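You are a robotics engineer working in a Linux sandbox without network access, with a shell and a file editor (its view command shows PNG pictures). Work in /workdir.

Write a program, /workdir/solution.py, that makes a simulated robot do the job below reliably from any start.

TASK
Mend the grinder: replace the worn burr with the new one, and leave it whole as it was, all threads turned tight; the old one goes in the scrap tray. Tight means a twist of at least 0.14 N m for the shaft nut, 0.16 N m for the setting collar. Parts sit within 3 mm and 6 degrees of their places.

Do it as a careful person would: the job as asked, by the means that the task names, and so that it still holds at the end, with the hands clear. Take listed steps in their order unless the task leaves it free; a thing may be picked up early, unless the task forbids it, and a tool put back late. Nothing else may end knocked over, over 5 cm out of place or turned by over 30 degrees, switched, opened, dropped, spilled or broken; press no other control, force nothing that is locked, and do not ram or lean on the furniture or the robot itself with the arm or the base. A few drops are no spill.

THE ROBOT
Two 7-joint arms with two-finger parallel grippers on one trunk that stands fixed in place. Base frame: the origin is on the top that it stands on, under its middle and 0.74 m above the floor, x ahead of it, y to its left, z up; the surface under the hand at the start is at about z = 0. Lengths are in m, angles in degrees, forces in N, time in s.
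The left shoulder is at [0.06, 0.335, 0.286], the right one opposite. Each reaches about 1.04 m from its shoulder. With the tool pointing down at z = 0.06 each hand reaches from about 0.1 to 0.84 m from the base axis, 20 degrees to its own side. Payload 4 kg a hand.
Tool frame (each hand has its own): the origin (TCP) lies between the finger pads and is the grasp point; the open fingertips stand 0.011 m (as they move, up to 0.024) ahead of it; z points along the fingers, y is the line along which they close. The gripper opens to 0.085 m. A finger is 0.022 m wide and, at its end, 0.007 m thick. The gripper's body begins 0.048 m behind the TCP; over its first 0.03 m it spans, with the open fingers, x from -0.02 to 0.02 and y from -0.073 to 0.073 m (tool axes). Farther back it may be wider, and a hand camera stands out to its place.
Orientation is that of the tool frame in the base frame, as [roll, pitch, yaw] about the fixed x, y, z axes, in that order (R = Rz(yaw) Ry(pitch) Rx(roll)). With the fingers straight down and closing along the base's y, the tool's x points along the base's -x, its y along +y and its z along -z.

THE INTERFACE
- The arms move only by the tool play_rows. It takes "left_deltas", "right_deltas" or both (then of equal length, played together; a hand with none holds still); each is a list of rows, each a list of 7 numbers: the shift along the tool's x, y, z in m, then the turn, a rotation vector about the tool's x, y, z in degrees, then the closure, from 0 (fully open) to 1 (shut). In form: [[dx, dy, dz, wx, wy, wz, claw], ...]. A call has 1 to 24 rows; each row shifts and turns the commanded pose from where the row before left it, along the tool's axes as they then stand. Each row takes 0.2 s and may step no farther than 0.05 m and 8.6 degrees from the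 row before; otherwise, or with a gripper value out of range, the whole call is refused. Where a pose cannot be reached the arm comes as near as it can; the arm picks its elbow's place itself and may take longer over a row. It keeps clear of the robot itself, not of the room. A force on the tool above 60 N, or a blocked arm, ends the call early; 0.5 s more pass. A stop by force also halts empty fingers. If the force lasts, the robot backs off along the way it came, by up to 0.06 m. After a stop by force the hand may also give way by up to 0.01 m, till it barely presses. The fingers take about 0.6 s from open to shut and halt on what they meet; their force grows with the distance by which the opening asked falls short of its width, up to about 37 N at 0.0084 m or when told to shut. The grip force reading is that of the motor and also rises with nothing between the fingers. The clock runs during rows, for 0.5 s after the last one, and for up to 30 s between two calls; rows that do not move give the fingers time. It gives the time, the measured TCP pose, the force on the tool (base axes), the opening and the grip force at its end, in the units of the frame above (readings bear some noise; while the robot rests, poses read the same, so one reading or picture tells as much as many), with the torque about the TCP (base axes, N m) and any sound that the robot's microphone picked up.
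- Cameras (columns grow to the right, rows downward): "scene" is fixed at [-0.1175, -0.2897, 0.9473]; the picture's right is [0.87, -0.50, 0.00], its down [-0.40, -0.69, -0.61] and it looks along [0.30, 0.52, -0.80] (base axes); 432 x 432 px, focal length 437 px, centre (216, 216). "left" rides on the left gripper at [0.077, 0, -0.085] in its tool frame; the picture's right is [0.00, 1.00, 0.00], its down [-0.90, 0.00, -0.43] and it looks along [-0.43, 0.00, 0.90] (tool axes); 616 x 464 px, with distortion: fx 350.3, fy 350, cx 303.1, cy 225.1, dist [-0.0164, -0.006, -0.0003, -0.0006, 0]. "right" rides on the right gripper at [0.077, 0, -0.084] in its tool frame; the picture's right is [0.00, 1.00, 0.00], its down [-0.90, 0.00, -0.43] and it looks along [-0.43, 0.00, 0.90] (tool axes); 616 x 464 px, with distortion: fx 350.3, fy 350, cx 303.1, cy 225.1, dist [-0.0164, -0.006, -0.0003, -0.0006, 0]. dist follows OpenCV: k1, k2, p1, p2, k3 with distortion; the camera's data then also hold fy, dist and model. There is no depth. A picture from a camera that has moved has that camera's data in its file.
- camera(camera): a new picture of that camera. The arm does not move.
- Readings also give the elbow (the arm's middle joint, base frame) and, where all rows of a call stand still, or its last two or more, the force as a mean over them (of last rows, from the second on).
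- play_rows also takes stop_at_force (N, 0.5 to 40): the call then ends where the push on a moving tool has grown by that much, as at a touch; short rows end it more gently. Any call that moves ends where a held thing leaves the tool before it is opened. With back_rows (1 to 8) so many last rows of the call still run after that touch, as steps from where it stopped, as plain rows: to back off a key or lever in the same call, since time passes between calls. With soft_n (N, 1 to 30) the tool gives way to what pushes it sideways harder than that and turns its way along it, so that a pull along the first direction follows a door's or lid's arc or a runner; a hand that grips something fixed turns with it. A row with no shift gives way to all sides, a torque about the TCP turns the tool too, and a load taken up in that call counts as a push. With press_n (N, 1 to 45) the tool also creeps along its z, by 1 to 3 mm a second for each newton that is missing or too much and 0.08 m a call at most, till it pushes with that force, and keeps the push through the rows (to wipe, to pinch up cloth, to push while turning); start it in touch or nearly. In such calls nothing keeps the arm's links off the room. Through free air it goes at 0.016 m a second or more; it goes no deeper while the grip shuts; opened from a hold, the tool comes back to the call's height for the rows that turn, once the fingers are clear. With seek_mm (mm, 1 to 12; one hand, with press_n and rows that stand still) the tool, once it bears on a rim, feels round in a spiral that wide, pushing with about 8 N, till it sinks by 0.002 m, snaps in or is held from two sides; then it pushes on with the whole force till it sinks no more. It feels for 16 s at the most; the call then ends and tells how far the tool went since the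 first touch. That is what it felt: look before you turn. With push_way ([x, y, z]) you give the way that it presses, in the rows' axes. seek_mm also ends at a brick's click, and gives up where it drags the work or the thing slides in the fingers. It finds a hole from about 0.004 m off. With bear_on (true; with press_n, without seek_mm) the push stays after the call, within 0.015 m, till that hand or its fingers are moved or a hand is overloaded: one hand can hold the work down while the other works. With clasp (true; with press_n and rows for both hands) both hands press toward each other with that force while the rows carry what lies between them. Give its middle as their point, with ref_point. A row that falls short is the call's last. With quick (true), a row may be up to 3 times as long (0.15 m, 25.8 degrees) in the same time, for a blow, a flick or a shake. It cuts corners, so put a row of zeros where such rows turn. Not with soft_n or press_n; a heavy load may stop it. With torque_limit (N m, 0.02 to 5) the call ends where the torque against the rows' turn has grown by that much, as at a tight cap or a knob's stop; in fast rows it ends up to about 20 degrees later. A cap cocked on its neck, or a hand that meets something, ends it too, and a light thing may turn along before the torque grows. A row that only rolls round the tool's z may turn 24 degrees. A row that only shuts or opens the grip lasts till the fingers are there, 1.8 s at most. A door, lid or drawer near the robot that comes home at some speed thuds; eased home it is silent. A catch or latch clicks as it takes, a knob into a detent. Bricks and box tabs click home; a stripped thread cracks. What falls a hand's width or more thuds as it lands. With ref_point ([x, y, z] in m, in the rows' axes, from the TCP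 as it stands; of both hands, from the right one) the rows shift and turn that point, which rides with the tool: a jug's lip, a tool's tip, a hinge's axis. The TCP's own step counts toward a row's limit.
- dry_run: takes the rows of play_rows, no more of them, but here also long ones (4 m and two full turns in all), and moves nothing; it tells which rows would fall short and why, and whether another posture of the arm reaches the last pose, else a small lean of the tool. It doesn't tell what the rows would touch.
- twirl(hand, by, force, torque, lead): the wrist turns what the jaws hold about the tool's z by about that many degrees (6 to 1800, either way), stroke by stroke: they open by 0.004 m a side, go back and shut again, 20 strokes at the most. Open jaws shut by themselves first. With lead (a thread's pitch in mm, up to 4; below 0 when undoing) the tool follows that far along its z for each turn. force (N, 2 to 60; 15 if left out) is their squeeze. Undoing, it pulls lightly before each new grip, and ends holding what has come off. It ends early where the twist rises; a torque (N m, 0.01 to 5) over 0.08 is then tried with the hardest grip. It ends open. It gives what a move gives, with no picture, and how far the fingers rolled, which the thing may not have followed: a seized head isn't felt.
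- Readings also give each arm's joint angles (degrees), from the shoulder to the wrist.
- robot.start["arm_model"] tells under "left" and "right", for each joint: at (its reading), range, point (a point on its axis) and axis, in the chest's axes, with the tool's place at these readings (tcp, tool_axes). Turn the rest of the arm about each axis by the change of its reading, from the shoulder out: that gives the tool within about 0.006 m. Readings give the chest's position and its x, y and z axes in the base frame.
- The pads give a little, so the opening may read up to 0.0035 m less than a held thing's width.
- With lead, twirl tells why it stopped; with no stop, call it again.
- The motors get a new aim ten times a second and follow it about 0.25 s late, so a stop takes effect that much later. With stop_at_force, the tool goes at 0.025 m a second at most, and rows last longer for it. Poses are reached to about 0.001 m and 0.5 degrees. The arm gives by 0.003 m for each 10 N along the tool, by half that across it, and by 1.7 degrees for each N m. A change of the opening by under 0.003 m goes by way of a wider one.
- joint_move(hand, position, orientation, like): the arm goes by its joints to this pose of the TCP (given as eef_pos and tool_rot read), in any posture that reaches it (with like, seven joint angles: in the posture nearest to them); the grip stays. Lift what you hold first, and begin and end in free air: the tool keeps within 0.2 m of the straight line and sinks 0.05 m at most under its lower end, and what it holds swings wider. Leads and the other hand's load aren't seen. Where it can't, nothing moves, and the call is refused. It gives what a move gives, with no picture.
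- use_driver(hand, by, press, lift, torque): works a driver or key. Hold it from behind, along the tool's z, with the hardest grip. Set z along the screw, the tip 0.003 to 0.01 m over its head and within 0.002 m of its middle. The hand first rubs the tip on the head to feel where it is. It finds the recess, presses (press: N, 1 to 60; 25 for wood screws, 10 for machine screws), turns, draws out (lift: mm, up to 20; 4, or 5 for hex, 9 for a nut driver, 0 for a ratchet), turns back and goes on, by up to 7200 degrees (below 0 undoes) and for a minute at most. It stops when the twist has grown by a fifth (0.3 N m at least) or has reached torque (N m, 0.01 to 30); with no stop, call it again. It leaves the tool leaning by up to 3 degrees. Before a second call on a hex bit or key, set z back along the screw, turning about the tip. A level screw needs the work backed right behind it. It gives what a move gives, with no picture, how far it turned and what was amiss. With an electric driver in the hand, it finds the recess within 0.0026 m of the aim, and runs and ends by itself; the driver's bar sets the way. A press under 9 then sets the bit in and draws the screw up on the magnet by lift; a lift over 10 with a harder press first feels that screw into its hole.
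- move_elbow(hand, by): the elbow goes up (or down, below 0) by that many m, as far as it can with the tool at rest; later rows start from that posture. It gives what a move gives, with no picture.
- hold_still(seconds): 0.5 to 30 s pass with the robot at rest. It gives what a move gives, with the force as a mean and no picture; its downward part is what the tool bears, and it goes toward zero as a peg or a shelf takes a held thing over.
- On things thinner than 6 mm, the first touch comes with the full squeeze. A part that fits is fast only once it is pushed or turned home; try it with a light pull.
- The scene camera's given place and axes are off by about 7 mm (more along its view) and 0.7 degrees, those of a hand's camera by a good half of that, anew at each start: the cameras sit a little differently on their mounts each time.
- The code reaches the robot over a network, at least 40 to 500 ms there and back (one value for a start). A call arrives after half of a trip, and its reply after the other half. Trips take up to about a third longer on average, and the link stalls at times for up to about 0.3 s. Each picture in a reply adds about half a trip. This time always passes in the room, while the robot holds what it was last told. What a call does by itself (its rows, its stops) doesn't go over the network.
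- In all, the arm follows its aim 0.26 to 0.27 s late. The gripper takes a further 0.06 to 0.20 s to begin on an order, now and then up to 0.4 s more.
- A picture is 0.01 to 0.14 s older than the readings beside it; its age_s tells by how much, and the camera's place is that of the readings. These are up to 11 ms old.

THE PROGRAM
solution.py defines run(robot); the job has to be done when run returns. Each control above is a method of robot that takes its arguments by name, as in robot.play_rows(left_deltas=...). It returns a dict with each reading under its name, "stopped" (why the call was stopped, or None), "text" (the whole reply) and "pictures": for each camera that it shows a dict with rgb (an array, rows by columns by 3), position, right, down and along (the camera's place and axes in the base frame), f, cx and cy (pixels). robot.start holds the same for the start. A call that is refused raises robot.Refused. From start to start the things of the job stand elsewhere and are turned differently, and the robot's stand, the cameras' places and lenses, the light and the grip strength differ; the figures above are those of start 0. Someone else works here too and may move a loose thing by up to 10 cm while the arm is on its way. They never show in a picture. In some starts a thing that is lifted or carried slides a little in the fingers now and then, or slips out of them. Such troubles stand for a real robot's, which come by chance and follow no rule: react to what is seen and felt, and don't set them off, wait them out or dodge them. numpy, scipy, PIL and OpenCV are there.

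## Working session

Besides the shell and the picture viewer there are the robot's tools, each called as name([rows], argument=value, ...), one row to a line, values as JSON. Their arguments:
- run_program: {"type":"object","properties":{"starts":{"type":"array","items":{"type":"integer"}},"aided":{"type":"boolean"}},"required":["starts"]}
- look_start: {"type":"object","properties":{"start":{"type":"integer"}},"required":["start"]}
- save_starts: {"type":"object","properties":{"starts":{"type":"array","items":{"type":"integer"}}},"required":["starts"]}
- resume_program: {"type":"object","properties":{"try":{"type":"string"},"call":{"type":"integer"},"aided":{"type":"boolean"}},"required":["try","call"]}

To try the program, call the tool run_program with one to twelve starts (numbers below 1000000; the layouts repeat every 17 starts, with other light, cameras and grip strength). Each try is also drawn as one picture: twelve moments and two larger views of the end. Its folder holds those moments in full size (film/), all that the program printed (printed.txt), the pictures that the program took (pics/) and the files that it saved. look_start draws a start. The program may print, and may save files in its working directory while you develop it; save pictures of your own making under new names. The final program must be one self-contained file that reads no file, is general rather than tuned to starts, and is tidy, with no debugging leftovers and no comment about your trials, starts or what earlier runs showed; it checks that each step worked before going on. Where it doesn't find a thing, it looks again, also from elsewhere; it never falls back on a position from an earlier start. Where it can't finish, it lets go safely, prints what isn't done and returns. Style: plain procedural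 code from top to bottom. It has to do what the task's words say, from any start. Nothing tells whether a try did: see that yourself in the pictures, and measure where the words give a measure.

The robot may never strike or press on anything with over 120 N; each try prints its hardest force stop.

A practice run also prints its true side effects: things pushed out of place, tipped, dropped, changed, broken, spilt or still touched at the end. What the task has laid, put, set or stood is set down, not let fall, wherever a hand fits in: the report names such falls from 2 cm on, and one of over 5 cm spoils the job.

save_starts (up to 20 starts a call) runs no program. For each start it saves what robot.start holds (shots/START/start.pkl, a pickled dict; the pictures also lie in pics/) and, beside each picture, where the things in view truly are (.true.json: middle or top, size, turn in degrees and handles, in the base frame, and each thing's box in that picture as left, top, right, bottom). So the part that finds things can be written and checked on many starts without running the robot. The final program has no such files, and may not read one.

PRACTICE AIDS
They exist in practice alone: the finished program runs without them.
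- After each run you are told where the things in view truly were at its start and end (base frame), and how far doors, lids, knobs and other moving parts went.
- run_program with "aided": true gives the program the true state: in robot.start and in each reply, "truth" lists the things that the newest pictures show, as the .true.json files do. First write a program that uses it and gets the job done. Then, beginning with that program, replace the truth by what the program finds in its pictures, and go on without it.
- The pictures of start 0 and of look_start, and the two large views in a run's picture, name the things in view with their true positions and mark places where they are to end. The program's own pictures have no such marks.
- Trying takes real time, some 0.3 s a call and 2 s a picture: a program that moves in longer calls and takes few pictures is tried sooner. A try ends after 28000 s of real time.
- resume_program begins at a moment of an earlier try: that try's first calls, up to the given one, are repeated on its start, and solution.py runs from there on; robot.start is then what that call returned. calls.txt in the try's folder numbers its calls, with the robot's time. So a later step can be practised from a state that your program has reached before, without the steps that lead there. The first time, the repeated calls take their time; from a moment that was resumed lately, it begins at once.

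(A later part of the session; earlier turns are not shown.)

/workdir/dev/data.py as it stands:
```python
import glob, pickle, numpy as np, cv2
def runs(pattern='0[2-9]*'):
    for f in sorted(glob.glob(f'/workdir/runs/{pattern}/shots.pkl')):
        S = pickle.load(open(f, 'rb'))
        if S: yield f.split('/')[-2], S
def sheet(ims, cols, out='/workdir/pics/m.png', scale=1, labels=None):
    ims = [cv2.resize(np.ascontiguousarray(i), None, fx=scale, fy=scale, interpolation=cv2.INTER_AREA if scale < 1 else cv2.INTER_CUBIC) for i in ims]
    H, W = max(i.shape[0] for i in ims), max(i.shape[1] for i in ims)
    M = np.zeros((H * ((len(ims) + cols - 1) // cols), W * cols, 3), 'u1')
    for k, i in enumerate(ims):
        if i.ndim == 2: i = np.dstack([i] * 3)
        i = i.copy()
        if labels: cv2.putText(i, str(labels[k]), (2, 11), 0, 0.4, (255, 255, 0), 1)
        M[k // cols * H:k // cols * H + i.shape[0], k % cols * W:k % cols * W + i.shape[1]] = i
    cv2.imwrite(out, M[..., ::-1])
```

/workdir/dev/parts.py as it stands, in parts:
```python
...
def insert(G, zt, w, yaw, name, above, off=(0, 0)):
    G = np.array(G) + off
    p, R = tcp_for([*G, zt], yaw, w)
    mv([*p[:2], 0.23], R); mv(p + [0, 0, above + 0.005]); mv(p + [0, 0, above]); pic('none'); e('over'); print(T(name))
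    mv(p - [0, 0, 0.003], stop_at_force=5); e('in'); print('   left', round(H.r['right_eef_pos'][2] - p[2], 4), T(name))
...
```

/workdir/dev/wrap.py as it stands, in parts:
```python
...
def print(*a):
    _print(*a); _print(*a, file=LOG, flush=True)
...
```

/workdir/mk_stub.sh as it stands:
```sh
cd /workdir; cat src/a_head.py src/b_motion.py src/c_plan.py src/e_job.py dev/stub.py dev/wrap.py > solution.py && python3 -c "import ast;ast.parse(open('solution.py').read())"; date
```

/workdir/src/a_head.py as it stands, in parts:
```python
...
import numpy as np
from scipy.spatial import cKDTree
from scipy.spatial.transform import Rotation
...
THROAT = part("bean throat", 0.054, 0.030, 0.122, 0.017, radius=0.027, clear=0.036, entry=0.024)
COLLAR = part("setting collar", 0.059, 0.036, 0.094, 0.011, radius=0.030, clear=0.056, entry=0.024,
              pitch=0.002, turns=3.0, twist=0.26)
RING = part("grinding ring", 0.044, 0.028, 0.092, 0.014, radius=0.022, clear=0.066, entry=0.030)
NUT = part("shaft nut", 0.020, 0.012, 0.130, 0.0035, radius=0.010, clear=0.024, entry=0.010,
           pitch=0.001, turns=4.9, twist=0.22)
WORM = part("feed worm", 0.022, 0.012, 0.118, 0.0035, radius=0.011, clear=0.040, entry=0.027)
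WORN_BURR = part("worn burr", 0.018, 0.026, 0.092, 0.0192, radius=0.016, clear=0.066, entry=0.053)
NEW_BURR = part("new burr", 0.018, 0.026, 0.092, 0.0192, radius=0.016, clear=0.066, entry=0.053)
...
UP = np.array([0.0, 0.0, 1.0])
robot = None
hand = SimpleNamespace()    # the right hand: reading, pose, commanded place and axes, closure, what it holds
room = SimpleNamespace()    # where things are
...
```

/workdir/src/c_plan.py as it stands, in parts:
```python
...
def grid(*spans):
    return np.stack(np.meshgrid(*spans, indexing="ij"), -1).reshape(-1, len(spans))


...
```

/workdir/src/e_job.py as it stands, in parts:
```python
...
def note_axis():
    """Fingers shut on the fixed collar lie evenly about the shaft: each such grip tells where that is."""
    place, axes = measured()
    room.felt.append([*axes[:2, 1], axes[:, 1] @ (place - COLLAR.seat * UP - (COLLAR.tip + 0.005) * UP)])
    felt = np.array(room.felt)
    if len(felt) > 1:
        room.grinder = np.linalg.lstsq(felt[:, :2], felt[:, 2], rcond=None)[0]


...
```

View /workdir/pics/m.png

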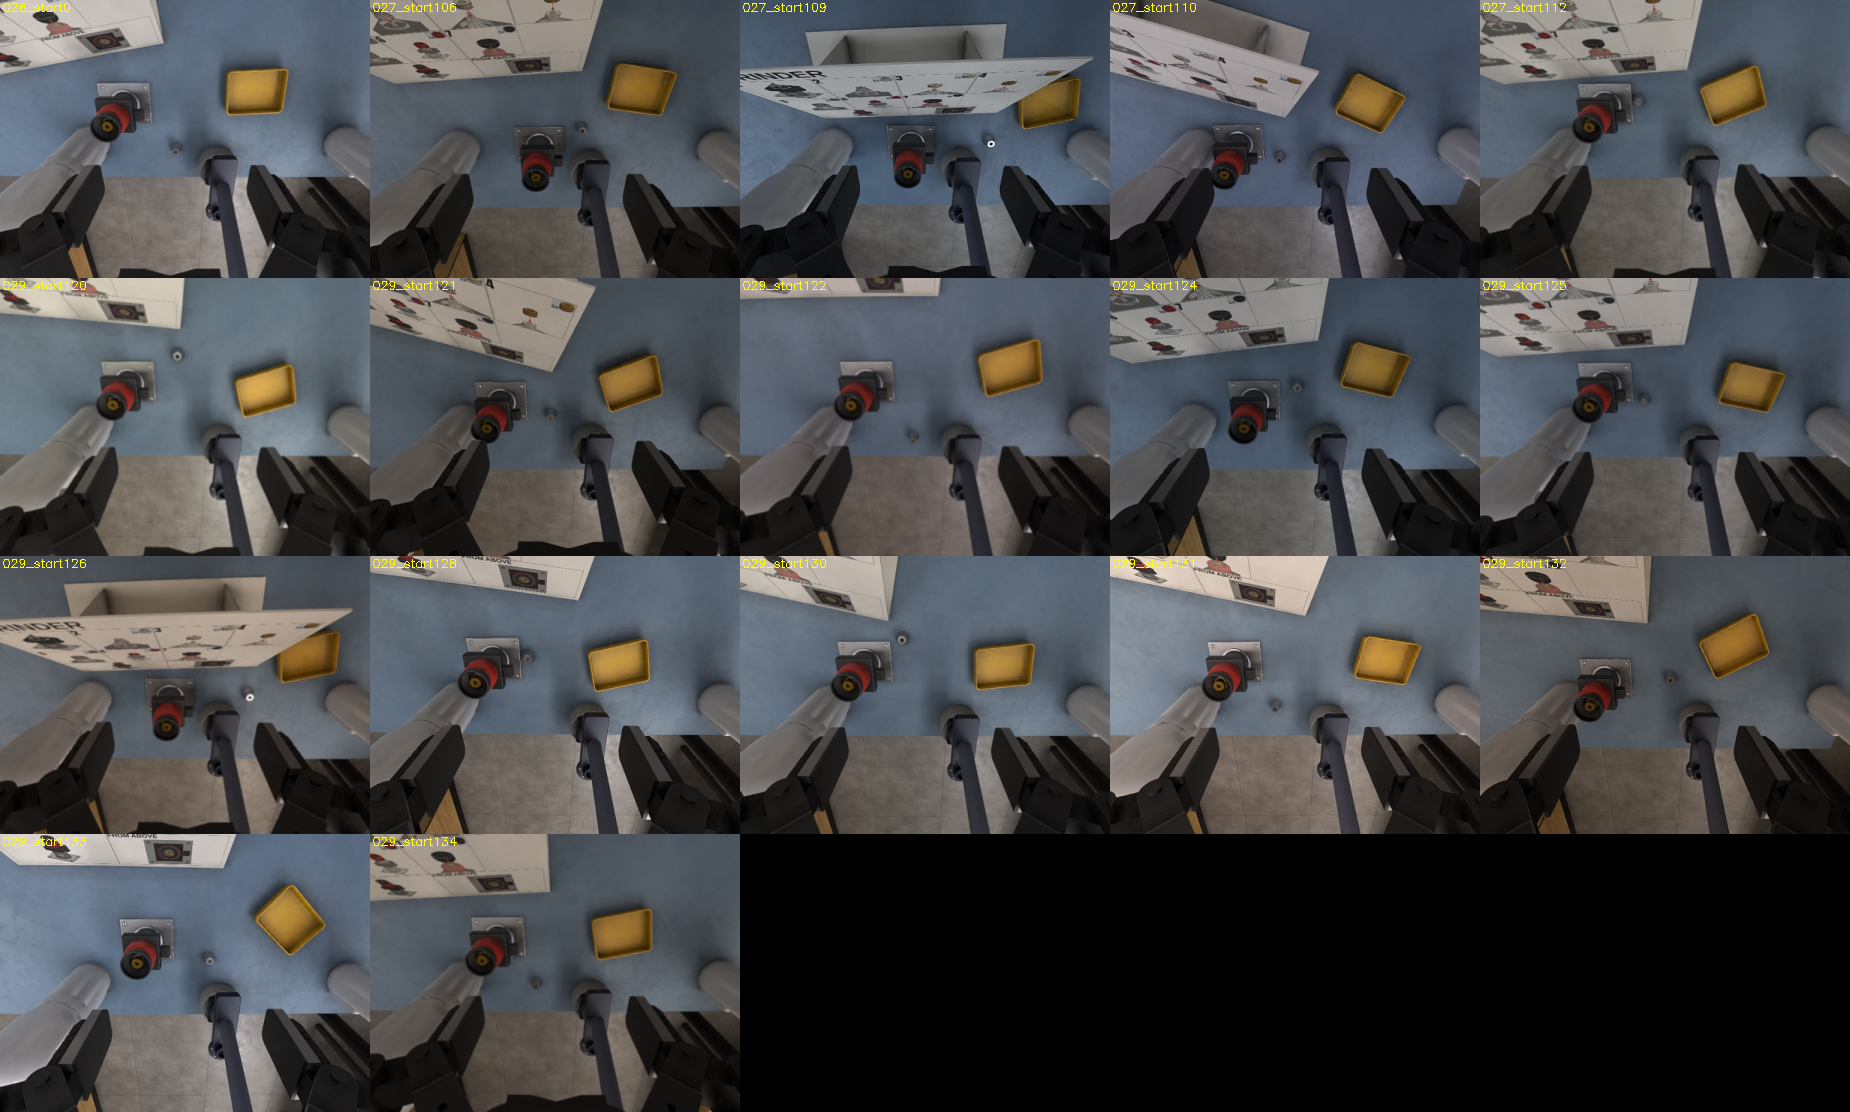

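View /workdir/pics/m2.png

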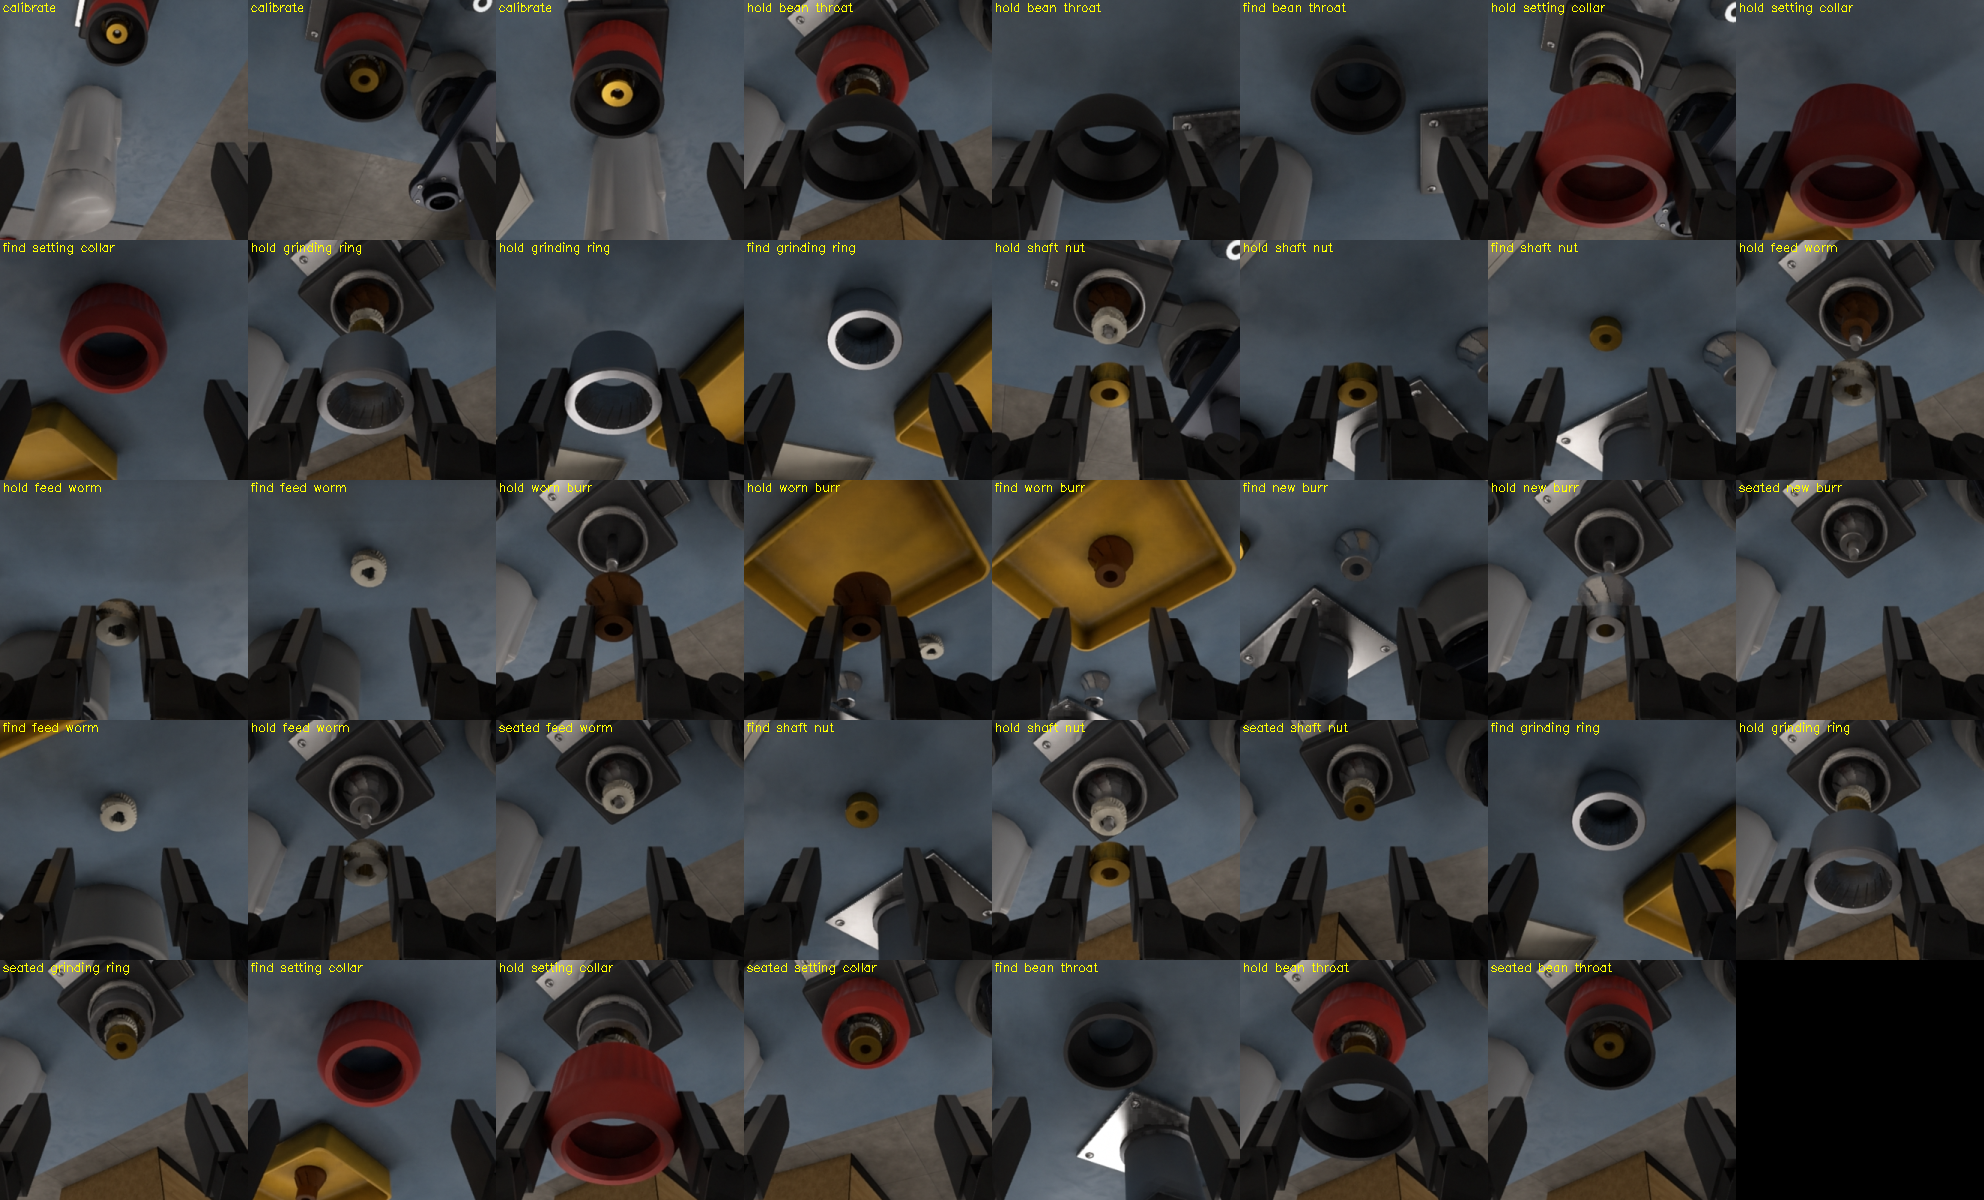

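```bash
cd /workdir && cat > src/d1_see.py <<'E'


# ---------------------------------------------------------------- pictures of the right hand's camera

def view_of(picture):
    """A picture with its camera, its colours as [red over green, blue over green, brightness] and its edges."""
    view = SimpleNamespace(position=np.array(picture["position"]), dist=picture["dist"],
                           axes=np.array([picture["right"], picture["down"], picture["along"]]).T,
                           focal=np.array([picture["f"], picture["fy"]]), centre=np.array([picture["cx"], picture["cy"]]))
    light = np.log(cv2.GaussianBlur(picture["rgb"].astype(np.float32), (0, 0), 0.8) + 8)
    view.colour = np.dstack([light[..., 0] - light[..., 1], light[..., 2] - light[..., 1], light.max(2)])
    dx, dy = (cv2.Scharr(light, -1, *way) / 32 for way in ((1, 0), (0, 1)))
    strength = (dx * dx + dy * dy).sum(2)
    crest = strength / (cv2.dilate(strength, np.ones((3, 3), np.uint8)) + 1e-9)
    doubled = np.dstack([(dx * dx - dy * dy).sum(2), (2 * dx * dy).sum(2)])
    view.edges = cv2.GaussianBlur(doubled * (crest / (strength + 0.03 ** 2))[..., None], (0, 0), 0.6)
    return view


def look():
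    return view_of(robot.camera(camera="right")["pictures"]["right"])


def camera_of(view, mount=None):
    """The camera's place and axes, corrected by how it really sits on the hand."""
    mount = room.mount if mount is None else mount
    return view.position + view.axes @ mount[:3], view.axes @ Rotation.from_rotvec(mount[3:]).as_matrix()


def project(view, points, mount=None):
    position, axes = camera_of(view, mount)
    local = (points - position) @ axes
    flat = local[..., :2] / np.maximum(local[..., 2:], 0.005)
    square = np.minimum((flat ** 2).sum(-1, keepdims=True), 2)
    k1, k2, p1, p2, k3 = view.dist
    scale = 1 + square * (k1 + square * (k2 + square * k3)) + 2 * flat @ [[p2], [p1]]
    return view.centre + view.focal * (flat * scale + square * [p2, p1])


def sample(image, pixels):
    """The image's values at the pixels; zero outside it."""
    spots = pixels.reshape(-1, 2).astype(np.float32)
    padded = np.resize(spots, (len(spots) // 1024 + 1, 1024, 2))
    values = cv2.remap(image, padded, None, cv2.INTER_LINEAR).reshape(-1, *image.shape[2:])
    return values[:len(spots)].reshape(pixels.shape[:-1] + image.shape[2:])


def circle(radius, height, count=36):
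    angles = np.arange(count) * 2 * np.pi / count
    return np.stack([radius * np.cos(angles), radius * np.sin(angles), np.full(count, height)], 1)


def rim_score(view, rims, feet, turn=np.eye(3)):
    """How well the picture's edges bear out a round part with its foot at each of these places, from 0 to 1.

    A rim is a radius, a height, and whether it is seen all round or only on the side that faces the camera."""
    eyes = (camera_of(view)[0] - feet) @ turn
    total = count = 0
    for radius, height, all_round in rims:
        ring = circle(radius, height)
        pixels = project(view, feet[:, None] + ring @ turn.T)
        along = np.roll(pixels, 1, 1) - np.roll(pixels, -1, 1)
        x, y, edges = along[..., 0], along[..., 1], sample(view.edges, pixels)
        agreement = ((y * y - x * x) * edges[..., 0] - 2 * x * y * edges[..., 1]) / (x * x + y * y + 1e-9)
        seen = all_round | (eyes[:, :2] @ ring[:, :2].T > radius ** 2)
        total, count = total + (agreement * seen).sum(1), count + seen.sum(1)
    return total / count


def best_foot(view, rims, guess, reach, step=0.0008):
    """The place near the guess, at its height, where the rims fit best, and its score."""
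    for reach, step in ((reach, step), (step, step / 4)):
        span = np.arange(-reach, reach + step / 2, step)
        feet = guess + grid(span, span, [0])
        scores = rim_score(view, rims, feet)
        guess = feet[scores.argmax()]
    return guess, scores.max()


def fit_mount(axis=None):
    """From the sightings of the grinder's shaft, work out how the camera sits and, unless felt, where the shaft is."""
    def misfit(unknown):
        top = np.array([*(unknown[6:] if axis is None else axis), NUT.seat + NUT.height])
        errors = [(project(view, top, unknown[:6]) - pixel) / 0.5 for view, pixel in room.sightings]
        return np.concatenate([*errors, unknown[:3] / 0.003, unknown[3:6] / np.radians(0.4)])

    best = least_squares(misfit, np.array([*room.mount, *room.grinder]), loss="soft_l1", x_scale=0.001)
    room.mount, room.grinder = best.x[:6], best.x[6:] if axis is None else axis
    return np.abs(best.fun[:-6]).max() * 0.5
E
sed -i 's/^from scipy.spatial import cKDTree/from scipy.optimize import least_squares\nfrom scipy.spatial import cKDTree/' src/a_head.py
cat > dev/env.py <<'E'
import sys, glob; sys.path.insert(0, '/workdir/dev')
from data import *
for f in sorted(glob.glob('/workdir/src/*.py')): exec(compile(open(f).read(), f, 'exec'), globals())
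def truth_of(S):
    return {t['name']: t for s in S[:5] for t in s['truth']}
def draw(im, view, rims, foot, col=(0, 255, 0), turn=np.eye(3), k=1):
    for r, h, a in rims:
        for p in project(view, foot + circle(r, h) @ turn.T): cv2.circle(im, tuple(np.round((p + 0.5) * k - 0.5).astype(int).tolist()), 0, col, -1)
E
cat > /tmp/c.py <<'E'
import sys; sys.path.insert(0,'/workdir/dev')
from env import *
RIMS=[(0.0098,0.142,True),(0.0035,0.142,True),(0.0268,0.152,True)]
M={}
for n,S in runs():
    if len(S)<9: continue
    g=np.array([*truth_of(S)['setting collar']['centre'][:2],0])
    room.mount=np.zeros(6); room.grinder=g[:2]+0.002; room.sightings=[]; sc=[]
    for s in S[:8]:
        v=view_of(s['pic']); 
        f,score=best_foot(v,RIMS,g,0.014)
        sc.append(round(float(score),2))
        if score>0.33: room.sightings.append((v,project(v,f+0.142*UP)))
    e=fit_mount(); m1=room.mount.copy(); ge=room.grinder-g[:2]
    e2=fit_mount(g[:2]); M[n]=room.mount
    print(n,sc,'res %.1f %.1f'%(e,e2),'g err',(ge*1000).round(1),(m1[:3]*1000).round(1),np.degrees(m1[3:]).round(2),(room.mount[:3]*1000).round(1),np.degrees(room.mount[3:]).round(2))
pickle.dump(M,open('/tmp/mounts.pkl','wb'))
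E
python3 /tmp/c.py
```

```text
026_start0 [0.0, 0.0, 0.5, 0.45, 0.45, 0.53, 0.5, 0.43] res 0.2 0.9 g err [0.6 0.1] [ 3.5  3.7 -3.8] [-0.33  0.11 -0.01] [ 4.1  3.8 -3.8] [-0.33  0.09 -0.1 ]
027_start106 [0.0, 0.49, 0.53, 0.52, 0.08, 0.59, 0.61, 0.53] res 0.3 2.4 g err [-0.2 -1.1] [2.  0.4 1.9] [0.09 0.03 0.01] [1.4 1.4 1.7] [0.17 0.02 0.15]
027_start109 [0.0, 0.47, 0.52, 0.52, 0.39, 0.49, 0.44, 0.36] res 0.2 1.9 g err [-1.1 -0.2] [-4.8  4.1 -6.4] [ 0.05  0.07 -0.16] [-5.8  3.9 -6. ] [ 0.07  0.1  -0.07]
027_start110 [0.0, 0.0, 0.51, 0.46, 0.41, 0.53, 0.48, 0.42] res 0.8 1.9 g err [-0.4  1.1] [0.9 5.1 2.7] [0.27 0.08 0.03] [0.8 4.2 2.4] [0.27 0.07 0.03]
027_start112 [0.0, 0.0, 0.49, 0.46, 0.46, 0.53, 0.52, 0.47] res 0.4 2.6 g err [-0.6  0.8] [-0.4  4.5 -3.4] [0.03 0.05 0.28] [-1.1  3.8 -2.8] [0.02 0.15 0.39]
029_start120 [0.0, 0.0, 0.48, 0.47, 0.44, 0.51, 0.5, 0.43] res 0.3 2.5 g err [0.9 0.8] [-3.   1.7 -8.2] [ 0.05 -0.13 -0.01] [-2.2  1.1 -7.7] [-0.01 -0.16 -0.15]
029_start121 [0.0, 0.0, 0.45, 0.41, 0.35, 0.51, 0.47, 0.4] res 0.2 1.4 g err [-0.9  0.2] [-5.6  5.5 -4.4] [-0.14 -0.1   0.03] [-6.7  4.9 -3.8] [-0.17 -0.    0.15]
029_start122 [0.0, 0.0, 0.5, 0.48, 0.45, 0.56, 0.68, 0.6] res 0.9 1.4 g err [ 0.7 -0.1] [-1.2  2.2 -1.8] [-0.29 -0.24 -0.16] [-0.5  2.6 -2.1] [-0.27 -0.28 -0.28]
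029_start124 [0.0, 0.09, 0.5, 0.51, 0.28, 0.54, 0.58, 0.5] res 0.5 1.7 g err [ 0.7 -0.3] [2.8 2.  4.2] [-0.3   0.31 -0.16] [3.2 2.3 3.7] [-0.32  0.29 -0.18]
029_start125 [0.0, 0.0, 0.47, 0.5, 0.46, 0.54, 0.6, 0.57] res 0.3 1.8 g err [-0.9 -0.1] [-1.  -1.7 -4. ] [-0.23 -0.05 -0.08] [-1.9 -1.8 -4. ] [-0.23 -0.    0.04]
029_start126 [0.0, 0.46, 0.53, 0.48, 0.13, 0.51, 0.49, 0.38] res 0.3 1.7 g err [ 0.7 -0.1] [-1.1  2.8 -7.7] [-0.33 -0.03 -0.19] [-0.4  3.  -8. ] [-0.36 -0.06 -0.2 ]
029_start128 [0.0, 0.0, 0.53, 0.47, 0.47, 0.53, 0.52, 0.44] res 0.5 3.7 g err [-0.7  1. ] [6.8 2.5 5.2] [-0.4  -0.49 -0.19] [5.7 1.8 5.6] [-0.39 -0.33 -0.04]
029_start130 [0.0, 0.0, 0.46, 0.5, 0.48, 0.57, 0.56, 0.54] res 0.4 2.5 g err [-0.7  0.6] [ 1.6  0.7 -3.7] [ 0.1  -0.17 -0.18] [ 0.8  0.1 -2.8] [ 0.07 -0.08 -0.06]
029_start131 [0.0, 0.0, 0.47, 0.48, 0.47, 0.51, 0.48, 0.48] res 0.3 2.6 g err [ 0.4 -1.2] [ 0.9  0.2 -4.8] [-0.28  0.16  0.25] [ 1.3  1.3 -6.7] [-0.2   0.08  0.17]
029_start132 [0.0, 0.0, 0.51, 0.47, 0.36, 0.54, 0.49, 0.45] res 0.7 1.8 g err [ 0.3 -1. ] [1.6 3.3 5. ] [-0.17  0.4  -0.55] [1.8 4.1 4.6] [-0.15  0.34 -0.53]
029_start133 [0.0, 0.03, 0.49, 0.51, 0.47, 0.54, 0.57, 0.46] res 0.2 1.9 g err [-0.6 -0.6] [-2.8  0.1  2. ] [0.07 0.12 0.02] [-3.3  0.5  1.5] [0.11 0.11 0.09]
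029_start134 [0.0, 0.0, 0.49, 0.48, 0.33, 0.52, 0.48, 0.4] res 0.5 2.4 g err [-0.5 -1.2] [-0.6  5.6 -5.1] [-0.13 -0.48 -0.09] [-1.3  6.6 -6.5] [-0.06 -0.5  -0.1 ]
```

```bash
cd /workdir && cat > /tmp/c.py <<'E'
import sys; sys.path.insert(0,'/workdir/dev')
from env import *
np.set_printoptions(suppress=True,linewidth=200)
for n,S in runs('027_start1[01][62]'):
    for s in S[:30:2]:
        r=s['reading']; R=Rotation.from_euler('xyz',r['right_tool_rot'],degrees=True).as_matrix(); p=s['pic']
        C=np.array([p['right'],p['down'],p['along']]).T
        print(n,s['tag'][:12].ljust(12),np.round(r['right_eef_pos'],2),round(s['pose'][3]),(1000*R.T@(np.array(p['position'])-r['right_eef_pos'])).round(1),Rotation.from_matrix(R.T@C).as_euler('xyz',degrees=True).round(2),p['age_s'],p['f'],p['cx'],p['cy'])
E
python3 /tmp/c.py
```

```text
027_start106 survey       [ 0.27 -0.2   0.4 ] 90 [ 76.2  -0.1 -84.1] [-25.56  -0.13  89.8 ] 0.055 350.3 303.1 225.1
027_start106 survey       [0.24 0.1  0.4 ] 0 [ 76.9   1.9 -84. ] [-25.53  -0.07  90.01] 0.049 350.3 303.1 225.1
027_start106 survey       [ 0.26 -0.18  0.4 ] -90 [ 77.4   0.4 -84.4] [-25.49   0.03  89.87] 0.042 350.3 303.1 225.1
027_start106 calibrate    [0.07 0.13 0.22] 16 [ 76.4   1.5 -84. ] [-25.56  -0.04  89.99] 0.047 350.3 303.1 225.1
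027_start106 hold bean th [0.07 0.13 0.2 ] -38 [ 77.4   1.  -84.2] [-25.5    0.02  89.98] 0.036 350.3 303.1 225.1
027_start106 find bean th [0.15 0.23 0.08] -8 [ 76.8   1.  -84. ] [-25.6    0.03  89.99] 0.038 350.3 303.1 225.1
027_start106 hold setting [ 0.28 -0.25  0.07] -38 [ 77.4   1.2 -84.6] [-25.58   0.08  89.96] 0.035 350.3 303.1 225.1
027_start106 hold grindin [0.07 0.13 0.19] -38 [ 77.5   0.9 -84.3] [-25.55   0.04  90.  ] 0.034 350.3 303.1 225.1
027_start106 find grindin [ 0.33 -0.12  0.08] -68 [ 77.8   0.2 -84. ] [-25.48   0.17  89.89] 0.049 350.3 303.1 225.1
027_start106 hold shaft n [0.18 0.08 0.07] -38 [ 77.4   1.  -84.9] [-25.54   0.01  89.95] 0.04 350.3 303.1 225.1
027_start106 hold feed wo [0.07 0.13 0.19] -38 [ 77.7   1.1 -83.8] [-25.56   0.11  90.01] 0.052 350.3 303.1 225.1
027_start106 find feed wo [ 0.1  -0.07  0.07] -8 [ 76.9   1.  -83.7] [-25.63   0.07  89.91] 0.039 350.3 303.1 225.1
027_start106 tray         [ 0.21 -0.1   0.09] -45 [ 77.6   1.2 -84.5] [-25.56   0.05  90.02] 0.03 350.3 303.1 225.1
027_start106 find worn bu [ 0.21 -0.1   0.09] -45 [ 77.6   0.9 -84.1] [-25.55   0.16  89.9 ] 0.032 350.3 303.1 225.1
027_start106 hold new bur [0.07 0.13 0.2 ] -38 [ 78.1   0.8 -83.9] [-25.59   0.07  90.  ] 0.032 350.3 303.1 225.1
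027_start112 survey       [ 0.27 -0.2   0.4 ] 90 [ 77.9  -1.2 -84.1] [-25.6   -0.03  89.81] 0.05 350.3 303.1 225.1
027_start112 survey       [0.24 0.1  0.4 ] 0 [ 76.2  -0.4 -84.3] [-25.47  -0.06  90.  ] 0.027 350.3 303.1 225.1
027_start112 survey       [ 0.26 -0.18  0.4 ] -90 [ 76.2   0.8 -84.5] [-25.33   0.    89.97] 0.047 350.3 303.1 225.1
027_start112 calibrate    [0.17 0.23 0.22] 16 [ 76.7  -0.7 -84. ] [-25.47  -0.07  90.01] 0.042 350.3 303.1 225.1
027_start112 hold bean th [0.17 0.23 0.2 ] -38 [ 76.4  -0.3 -83.7] [-25.56  -0.09  89.99] 0.043 350.3 303.1 225.1
027_start112 find bean th [0.1  0.1  0.08] -38 [ 76.3   0.  -84.1] [-25.57   0.04  90.01] 0.038 350.3 303.1 225.1
027_start112 hold setting [ 0.33 -0.05  0.08] -38 [ 76.1  -0.2 -84.7] [-25.45  -0.05  89.96] 0.025 350.3 303.1 225.1
027_start112 hold grindin [0.17 0.23 0.19] -38 [ 76.4  -0.3 -83.8] [-25.53  -0.04  90.01] 0.05 350.3 303.1 225.1
027_start112 find grindin [ 0.33 -0.15  0.08] -38 [ 76.1  -0.4 -83.7] [-25.56  -0.    89.99] 0.034 350.3 303.1 225.1
027_start112 hold shaft n [ 0.4  -0.1   0.07] -38 [ 75.8   0.1 -84.4] [-25.48  -0.07  90.02] 0.02 350.3 303.1 225.1
027_start112 hold feed wo [0.17 0.23 0.18] -38 [ 76.3  -0.4 -84.1] [-25.51   0.01  90.  ] 0.046 350.3 303.1 225.1
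027_start112 find feed wo [ 0.25 -0.2   0.07] -38 [ 76.2  -0.6 -84.9] [-25.49  -0.    90.  ] 0.027 350.3 303.1 225.1
027_start112 tray         [ 0.19 -0.07  0.09] -30 [ 76.1   0.1 -84. ] [-25.46  -0.11  89.97] 0.051 350.3 303.1 225.1
027_start112 find worn bu [ 0.19 -0.07  0.09] -30 [ 76.   -0.1 -84. ] [-25.51   0.02  90.  ] 0.03 350.3 303.1 225.1
027_start112 hold new bur [0.17 0.23 0.2 ] -38 [ 76.    0.1 -84.7] [-25.46  -0.11  90.  ] 0.039 350.3 303.1 225.1
```

```bash
cd /workdir && python3 - <<'E'
s=open('src/d1_see.py').read()
s=s.replace('''    return view.position + view.axes @ mount[:3], view.axes @ Rotation.from_rotvec(mount[3:]).as_matrix()''','''    position = view.position + room.shift + view.axes @ mount[:3]
    return position, view.axes @ Rotation.from_rotvec(mount[3:]).as_matrix()''')
a=s.index('def fit_mount')
s=s[:a]+'''def fit_mount(sightings):
    """From views of the shaft's end and its pixel in each, work out how the camera sits and where the shaft is."""
    def misfit(unknown):
        top = np.array([*unknown[6:], NUT.seat + NUT.height])
        errors = [(project(view, top, unknown[:6]) - pixel) / 0.5 for view, pixel in sightings]
        return np.concatenate([*errors, unknown[:3] / 0.004, unknown[3:6] / np.radians(0.3)])

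    best = least_squares(misfit, np.array([*room.mount, *room.grinder]), loss="soft_l1", x_scale=0.001)
    room.mount, room.grinder = best.x[:6], best.x[6:]
    return np.abs(best.fun[:-6]).max() * 0.5
'''
open('src/d1_see.py','w').write(s)
s=open('src/e_job.py').read()
s=s.replace('''        room.grinder = np.linalg.lstsq(felt[:, :2], felt[:, 2], rcond=None)[0]
''','''        axis = np.linalg.lstsq(felt[:, :2], felt[:, 2], rcond=None)[0]
        room.shift, room.grinder = room.shift + [*(axis - room.grinder), 0], axis
''')
open('src/e_job.py','w').write(s)
E
cat >> dev/env.py <<'E'
PARTS = {t.name: t for t in (THROAT, COLLAR, RING, NUT, WORM, WORN_BURR, NEW_BURR)}
def calibrated(pattern='0[2-9]*'):
    import os
    C = pickle.load(open('/tmp/cal.pkl', 'rb')) if os.path.exists('/tmp/cal.pkl') else {}
    RIMS = [(0.0098, 0.142, True), (0.0035, 0.142, True), (0.0268, 0.152, True)]
    for n, S in runs(pattern):
        if len(S) < 9: continue
        g = np.array([*truth_of(S)['setting collar']['centre'][:2], 0])
        if n not in C:
            room.mount = np.zeros(6); room.shift = np.zeros(3); room.grinder = g[:2]; si = []
            for s in S[:8]:
                v = view_of(s['pic']); f, score = best_foot(v, RIMS, g, 0.014)
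                if score > 0.33: si.append((v, project(v, f + 0.142 * UP)))
            fit_mount(si); C[n] = room.mount, g - [*room.grinder, 0]
            pickle.dump(C, open('/tmp/cal.pkl', 'wb'))
        room.mount, room.shift = C[n]; room.grinder = g[:2]
        yield n, S
def true_foot(s, name):
    t = [t for t in s['truth'] if t['name'] == name]
    return np.array(t[0]['centre']) - PARTS[name].height / 2 * UP if t else None
E
cat > /tmp/c.py <<'E'
import sys; sys.path.insert(0,'/workdir/dev')
from env import *
from scipy.ndimage import maximum_filter
acc={}
for n,S in calibrated():
    for s in S:
        if s['tag'].startswith('find'):
            name=s['tag'][5:]; th=PARTS[name]; f=true_foot(s,name)
            if f is None or np.linalg.norm(f[:2]-s['pose'][:2])>0.02 or len(acc.get(name,[]))>11: continue
            v=view_of(s['pic'])
            rs=np.arange(0.002,th.radius+0.003,0.0003); hs=np.arange(-0.002,th.height+0.004,0.0005)
            feet=f+hs[:,None]*UP
            acc.setdefault(name,[]).append([[rim_score(v,[(r,0,a)],feet) for r in rs] for a in (True,False)])
ims=[]
for name,A in acc.items():
    th=PARTS[name]; A=np.mean(A,0); rs=np.arange(0.002,th.radius+0.003,0.0003); hs=np.arange(-0.002,th.height+0.004,0.0005)
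    for k in (0,1):
        P=np.argwhere((A[k]==maximum_filter(A[k],7))&(A[k]>0.13))
        print(name,len(acc[name]),'all' if k==0 else 'near',[(round(rs[i]*1000,1).item(),round(hs[j]*1000,1).item(),round(A[k,i,j],2).item()) for i,j in sorted(P,key=lambda p:-A[k][tuple(p)])[:7]])
        ims.append(np.clip(A[k].T[::-1]*400,0,255).astype('u1'))
sheet(ims,6,scale=3,labels=[n for n in acc for k in (0,1)])
E
python3 /tmp/c.py
```

```text
bean throat 12 all [(24.2, 31.0, 0.57), (26.9, 30.5, 0.57), (14.6, 11.0, 0.48), (26.9, 16.5, 0.45), (13.7, 3.5, 0.42), (27.5, 27.0, 0.41), (23.0, 22.0, 0.37)]
bean throat 12 near [(26.3, 14.5, 0.54), (26.9, 30.5, 0.51), (24.2, 30.5, 0.49), (22.7, -1.0, 0.4), (23.6, 1.5, 0.4), (23.3, 23.0, 0.4), (29.3, -2.0, 0.38)]
setting collar 8 all [(18.8, 35.5, 0.63), (24.2, 37.0, 0.58), (29.9, 27.0, 0.52), (18.5, 27.5, 0.44), (26.6, 34.0, 0.4), (21.5, 32.5, 0.39), (28.4, -1.0, 0.38)]
setting collar 8 near [(29.6, 2.0, 0.66), (18.5, 35.0, 0.64), (24.2, 37.5, 0.54), (29.3, 25.0, 0.54), (32.6, 3.5, 0.39), (16.7, 24.5, 0.27), (5.9, 15.0, 0.2)]
grinding ring 8 all [(16.7, 29.0, 0.57), (21.5, 28.5, 0.55), (13.7, 12.0, 0.43), (20.0, 24.5, 0.36), (22.1, 1.5, 0.33), (19.7, 1.5, 0.32), (10.7, 17.5, 0.29)]
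grinding ring 8 near [(16.7, 29.0, 0.59), (21.5, 29.0, 0.59), (22.1, 2.0, 0.51), (22.4, 8.0, 0.51), (23.9, 1.5, 0.41), (4.1, 7.0, 0.24), (22.1, 15.5, 0.24)]
shaft nut 8 all [(9.8, 11.5, 0.62), (3.8, 12.5, 0.5), (10.1, 2.5, 0.38), (12.8, 7.0, 0.35), (7.4, 7.5, 0.3), (12.2, 1.0, 0.29), (3.8, 2.0, 0.18)]
shaft nut 8 near [(9.8, 2.0, 0.62), (9.2, 10.5, 0.55), (3.5, 12.5, 0.51), (12.5, 1.5, 0.46)]
feed worm 7 all [(10.4, 12.5, 0.55), (3.5, 11.5, 0.37), (13.1, 2.0, 0.29), (8.0, 8.5, 0.24), (3.2, 1.0, 0.17)]
feed worm 7 near [(12.5, -0.5, 0.49), (10.7, 13.5, 0.48), (3.2, 11.0, 0.4)]
worn burr 4 all [(4.1, 26.5, 0.6), (9.2, 26.0, 0.55), (15.8, 2.5, 0.38), (7.1, 22.0, 0.35), (17.3, -0.5, 0.27), (6.8, 29.5, 0.25), (3.2, 15.5, 0.25)]
worn burr 4 near [(4.1, 26.5, 0.59), (15.5, 1.5, 0.58), (8.3, 24.0, 0.55), (18.2, 2.0, 0.44), (7.4, 11.5, 0.14)]
new burr 12 all [(4.1, 26.5, 0.62), (9.5, 26.0, 0.54), (7.4, 21.5, 0.32), (16.4, 2.5, 0.28), (18.8, 5.0, 0.26), (14.9, -2.0, 0.26), (18.8, 12.0, 0.23)]
new burr 12 near [(4.1, 26.5, 0.62), (9.5, 25.5, 0.52), (15.8, 1.0, 0.49), (14.3, 2.0, 0.46)]
```

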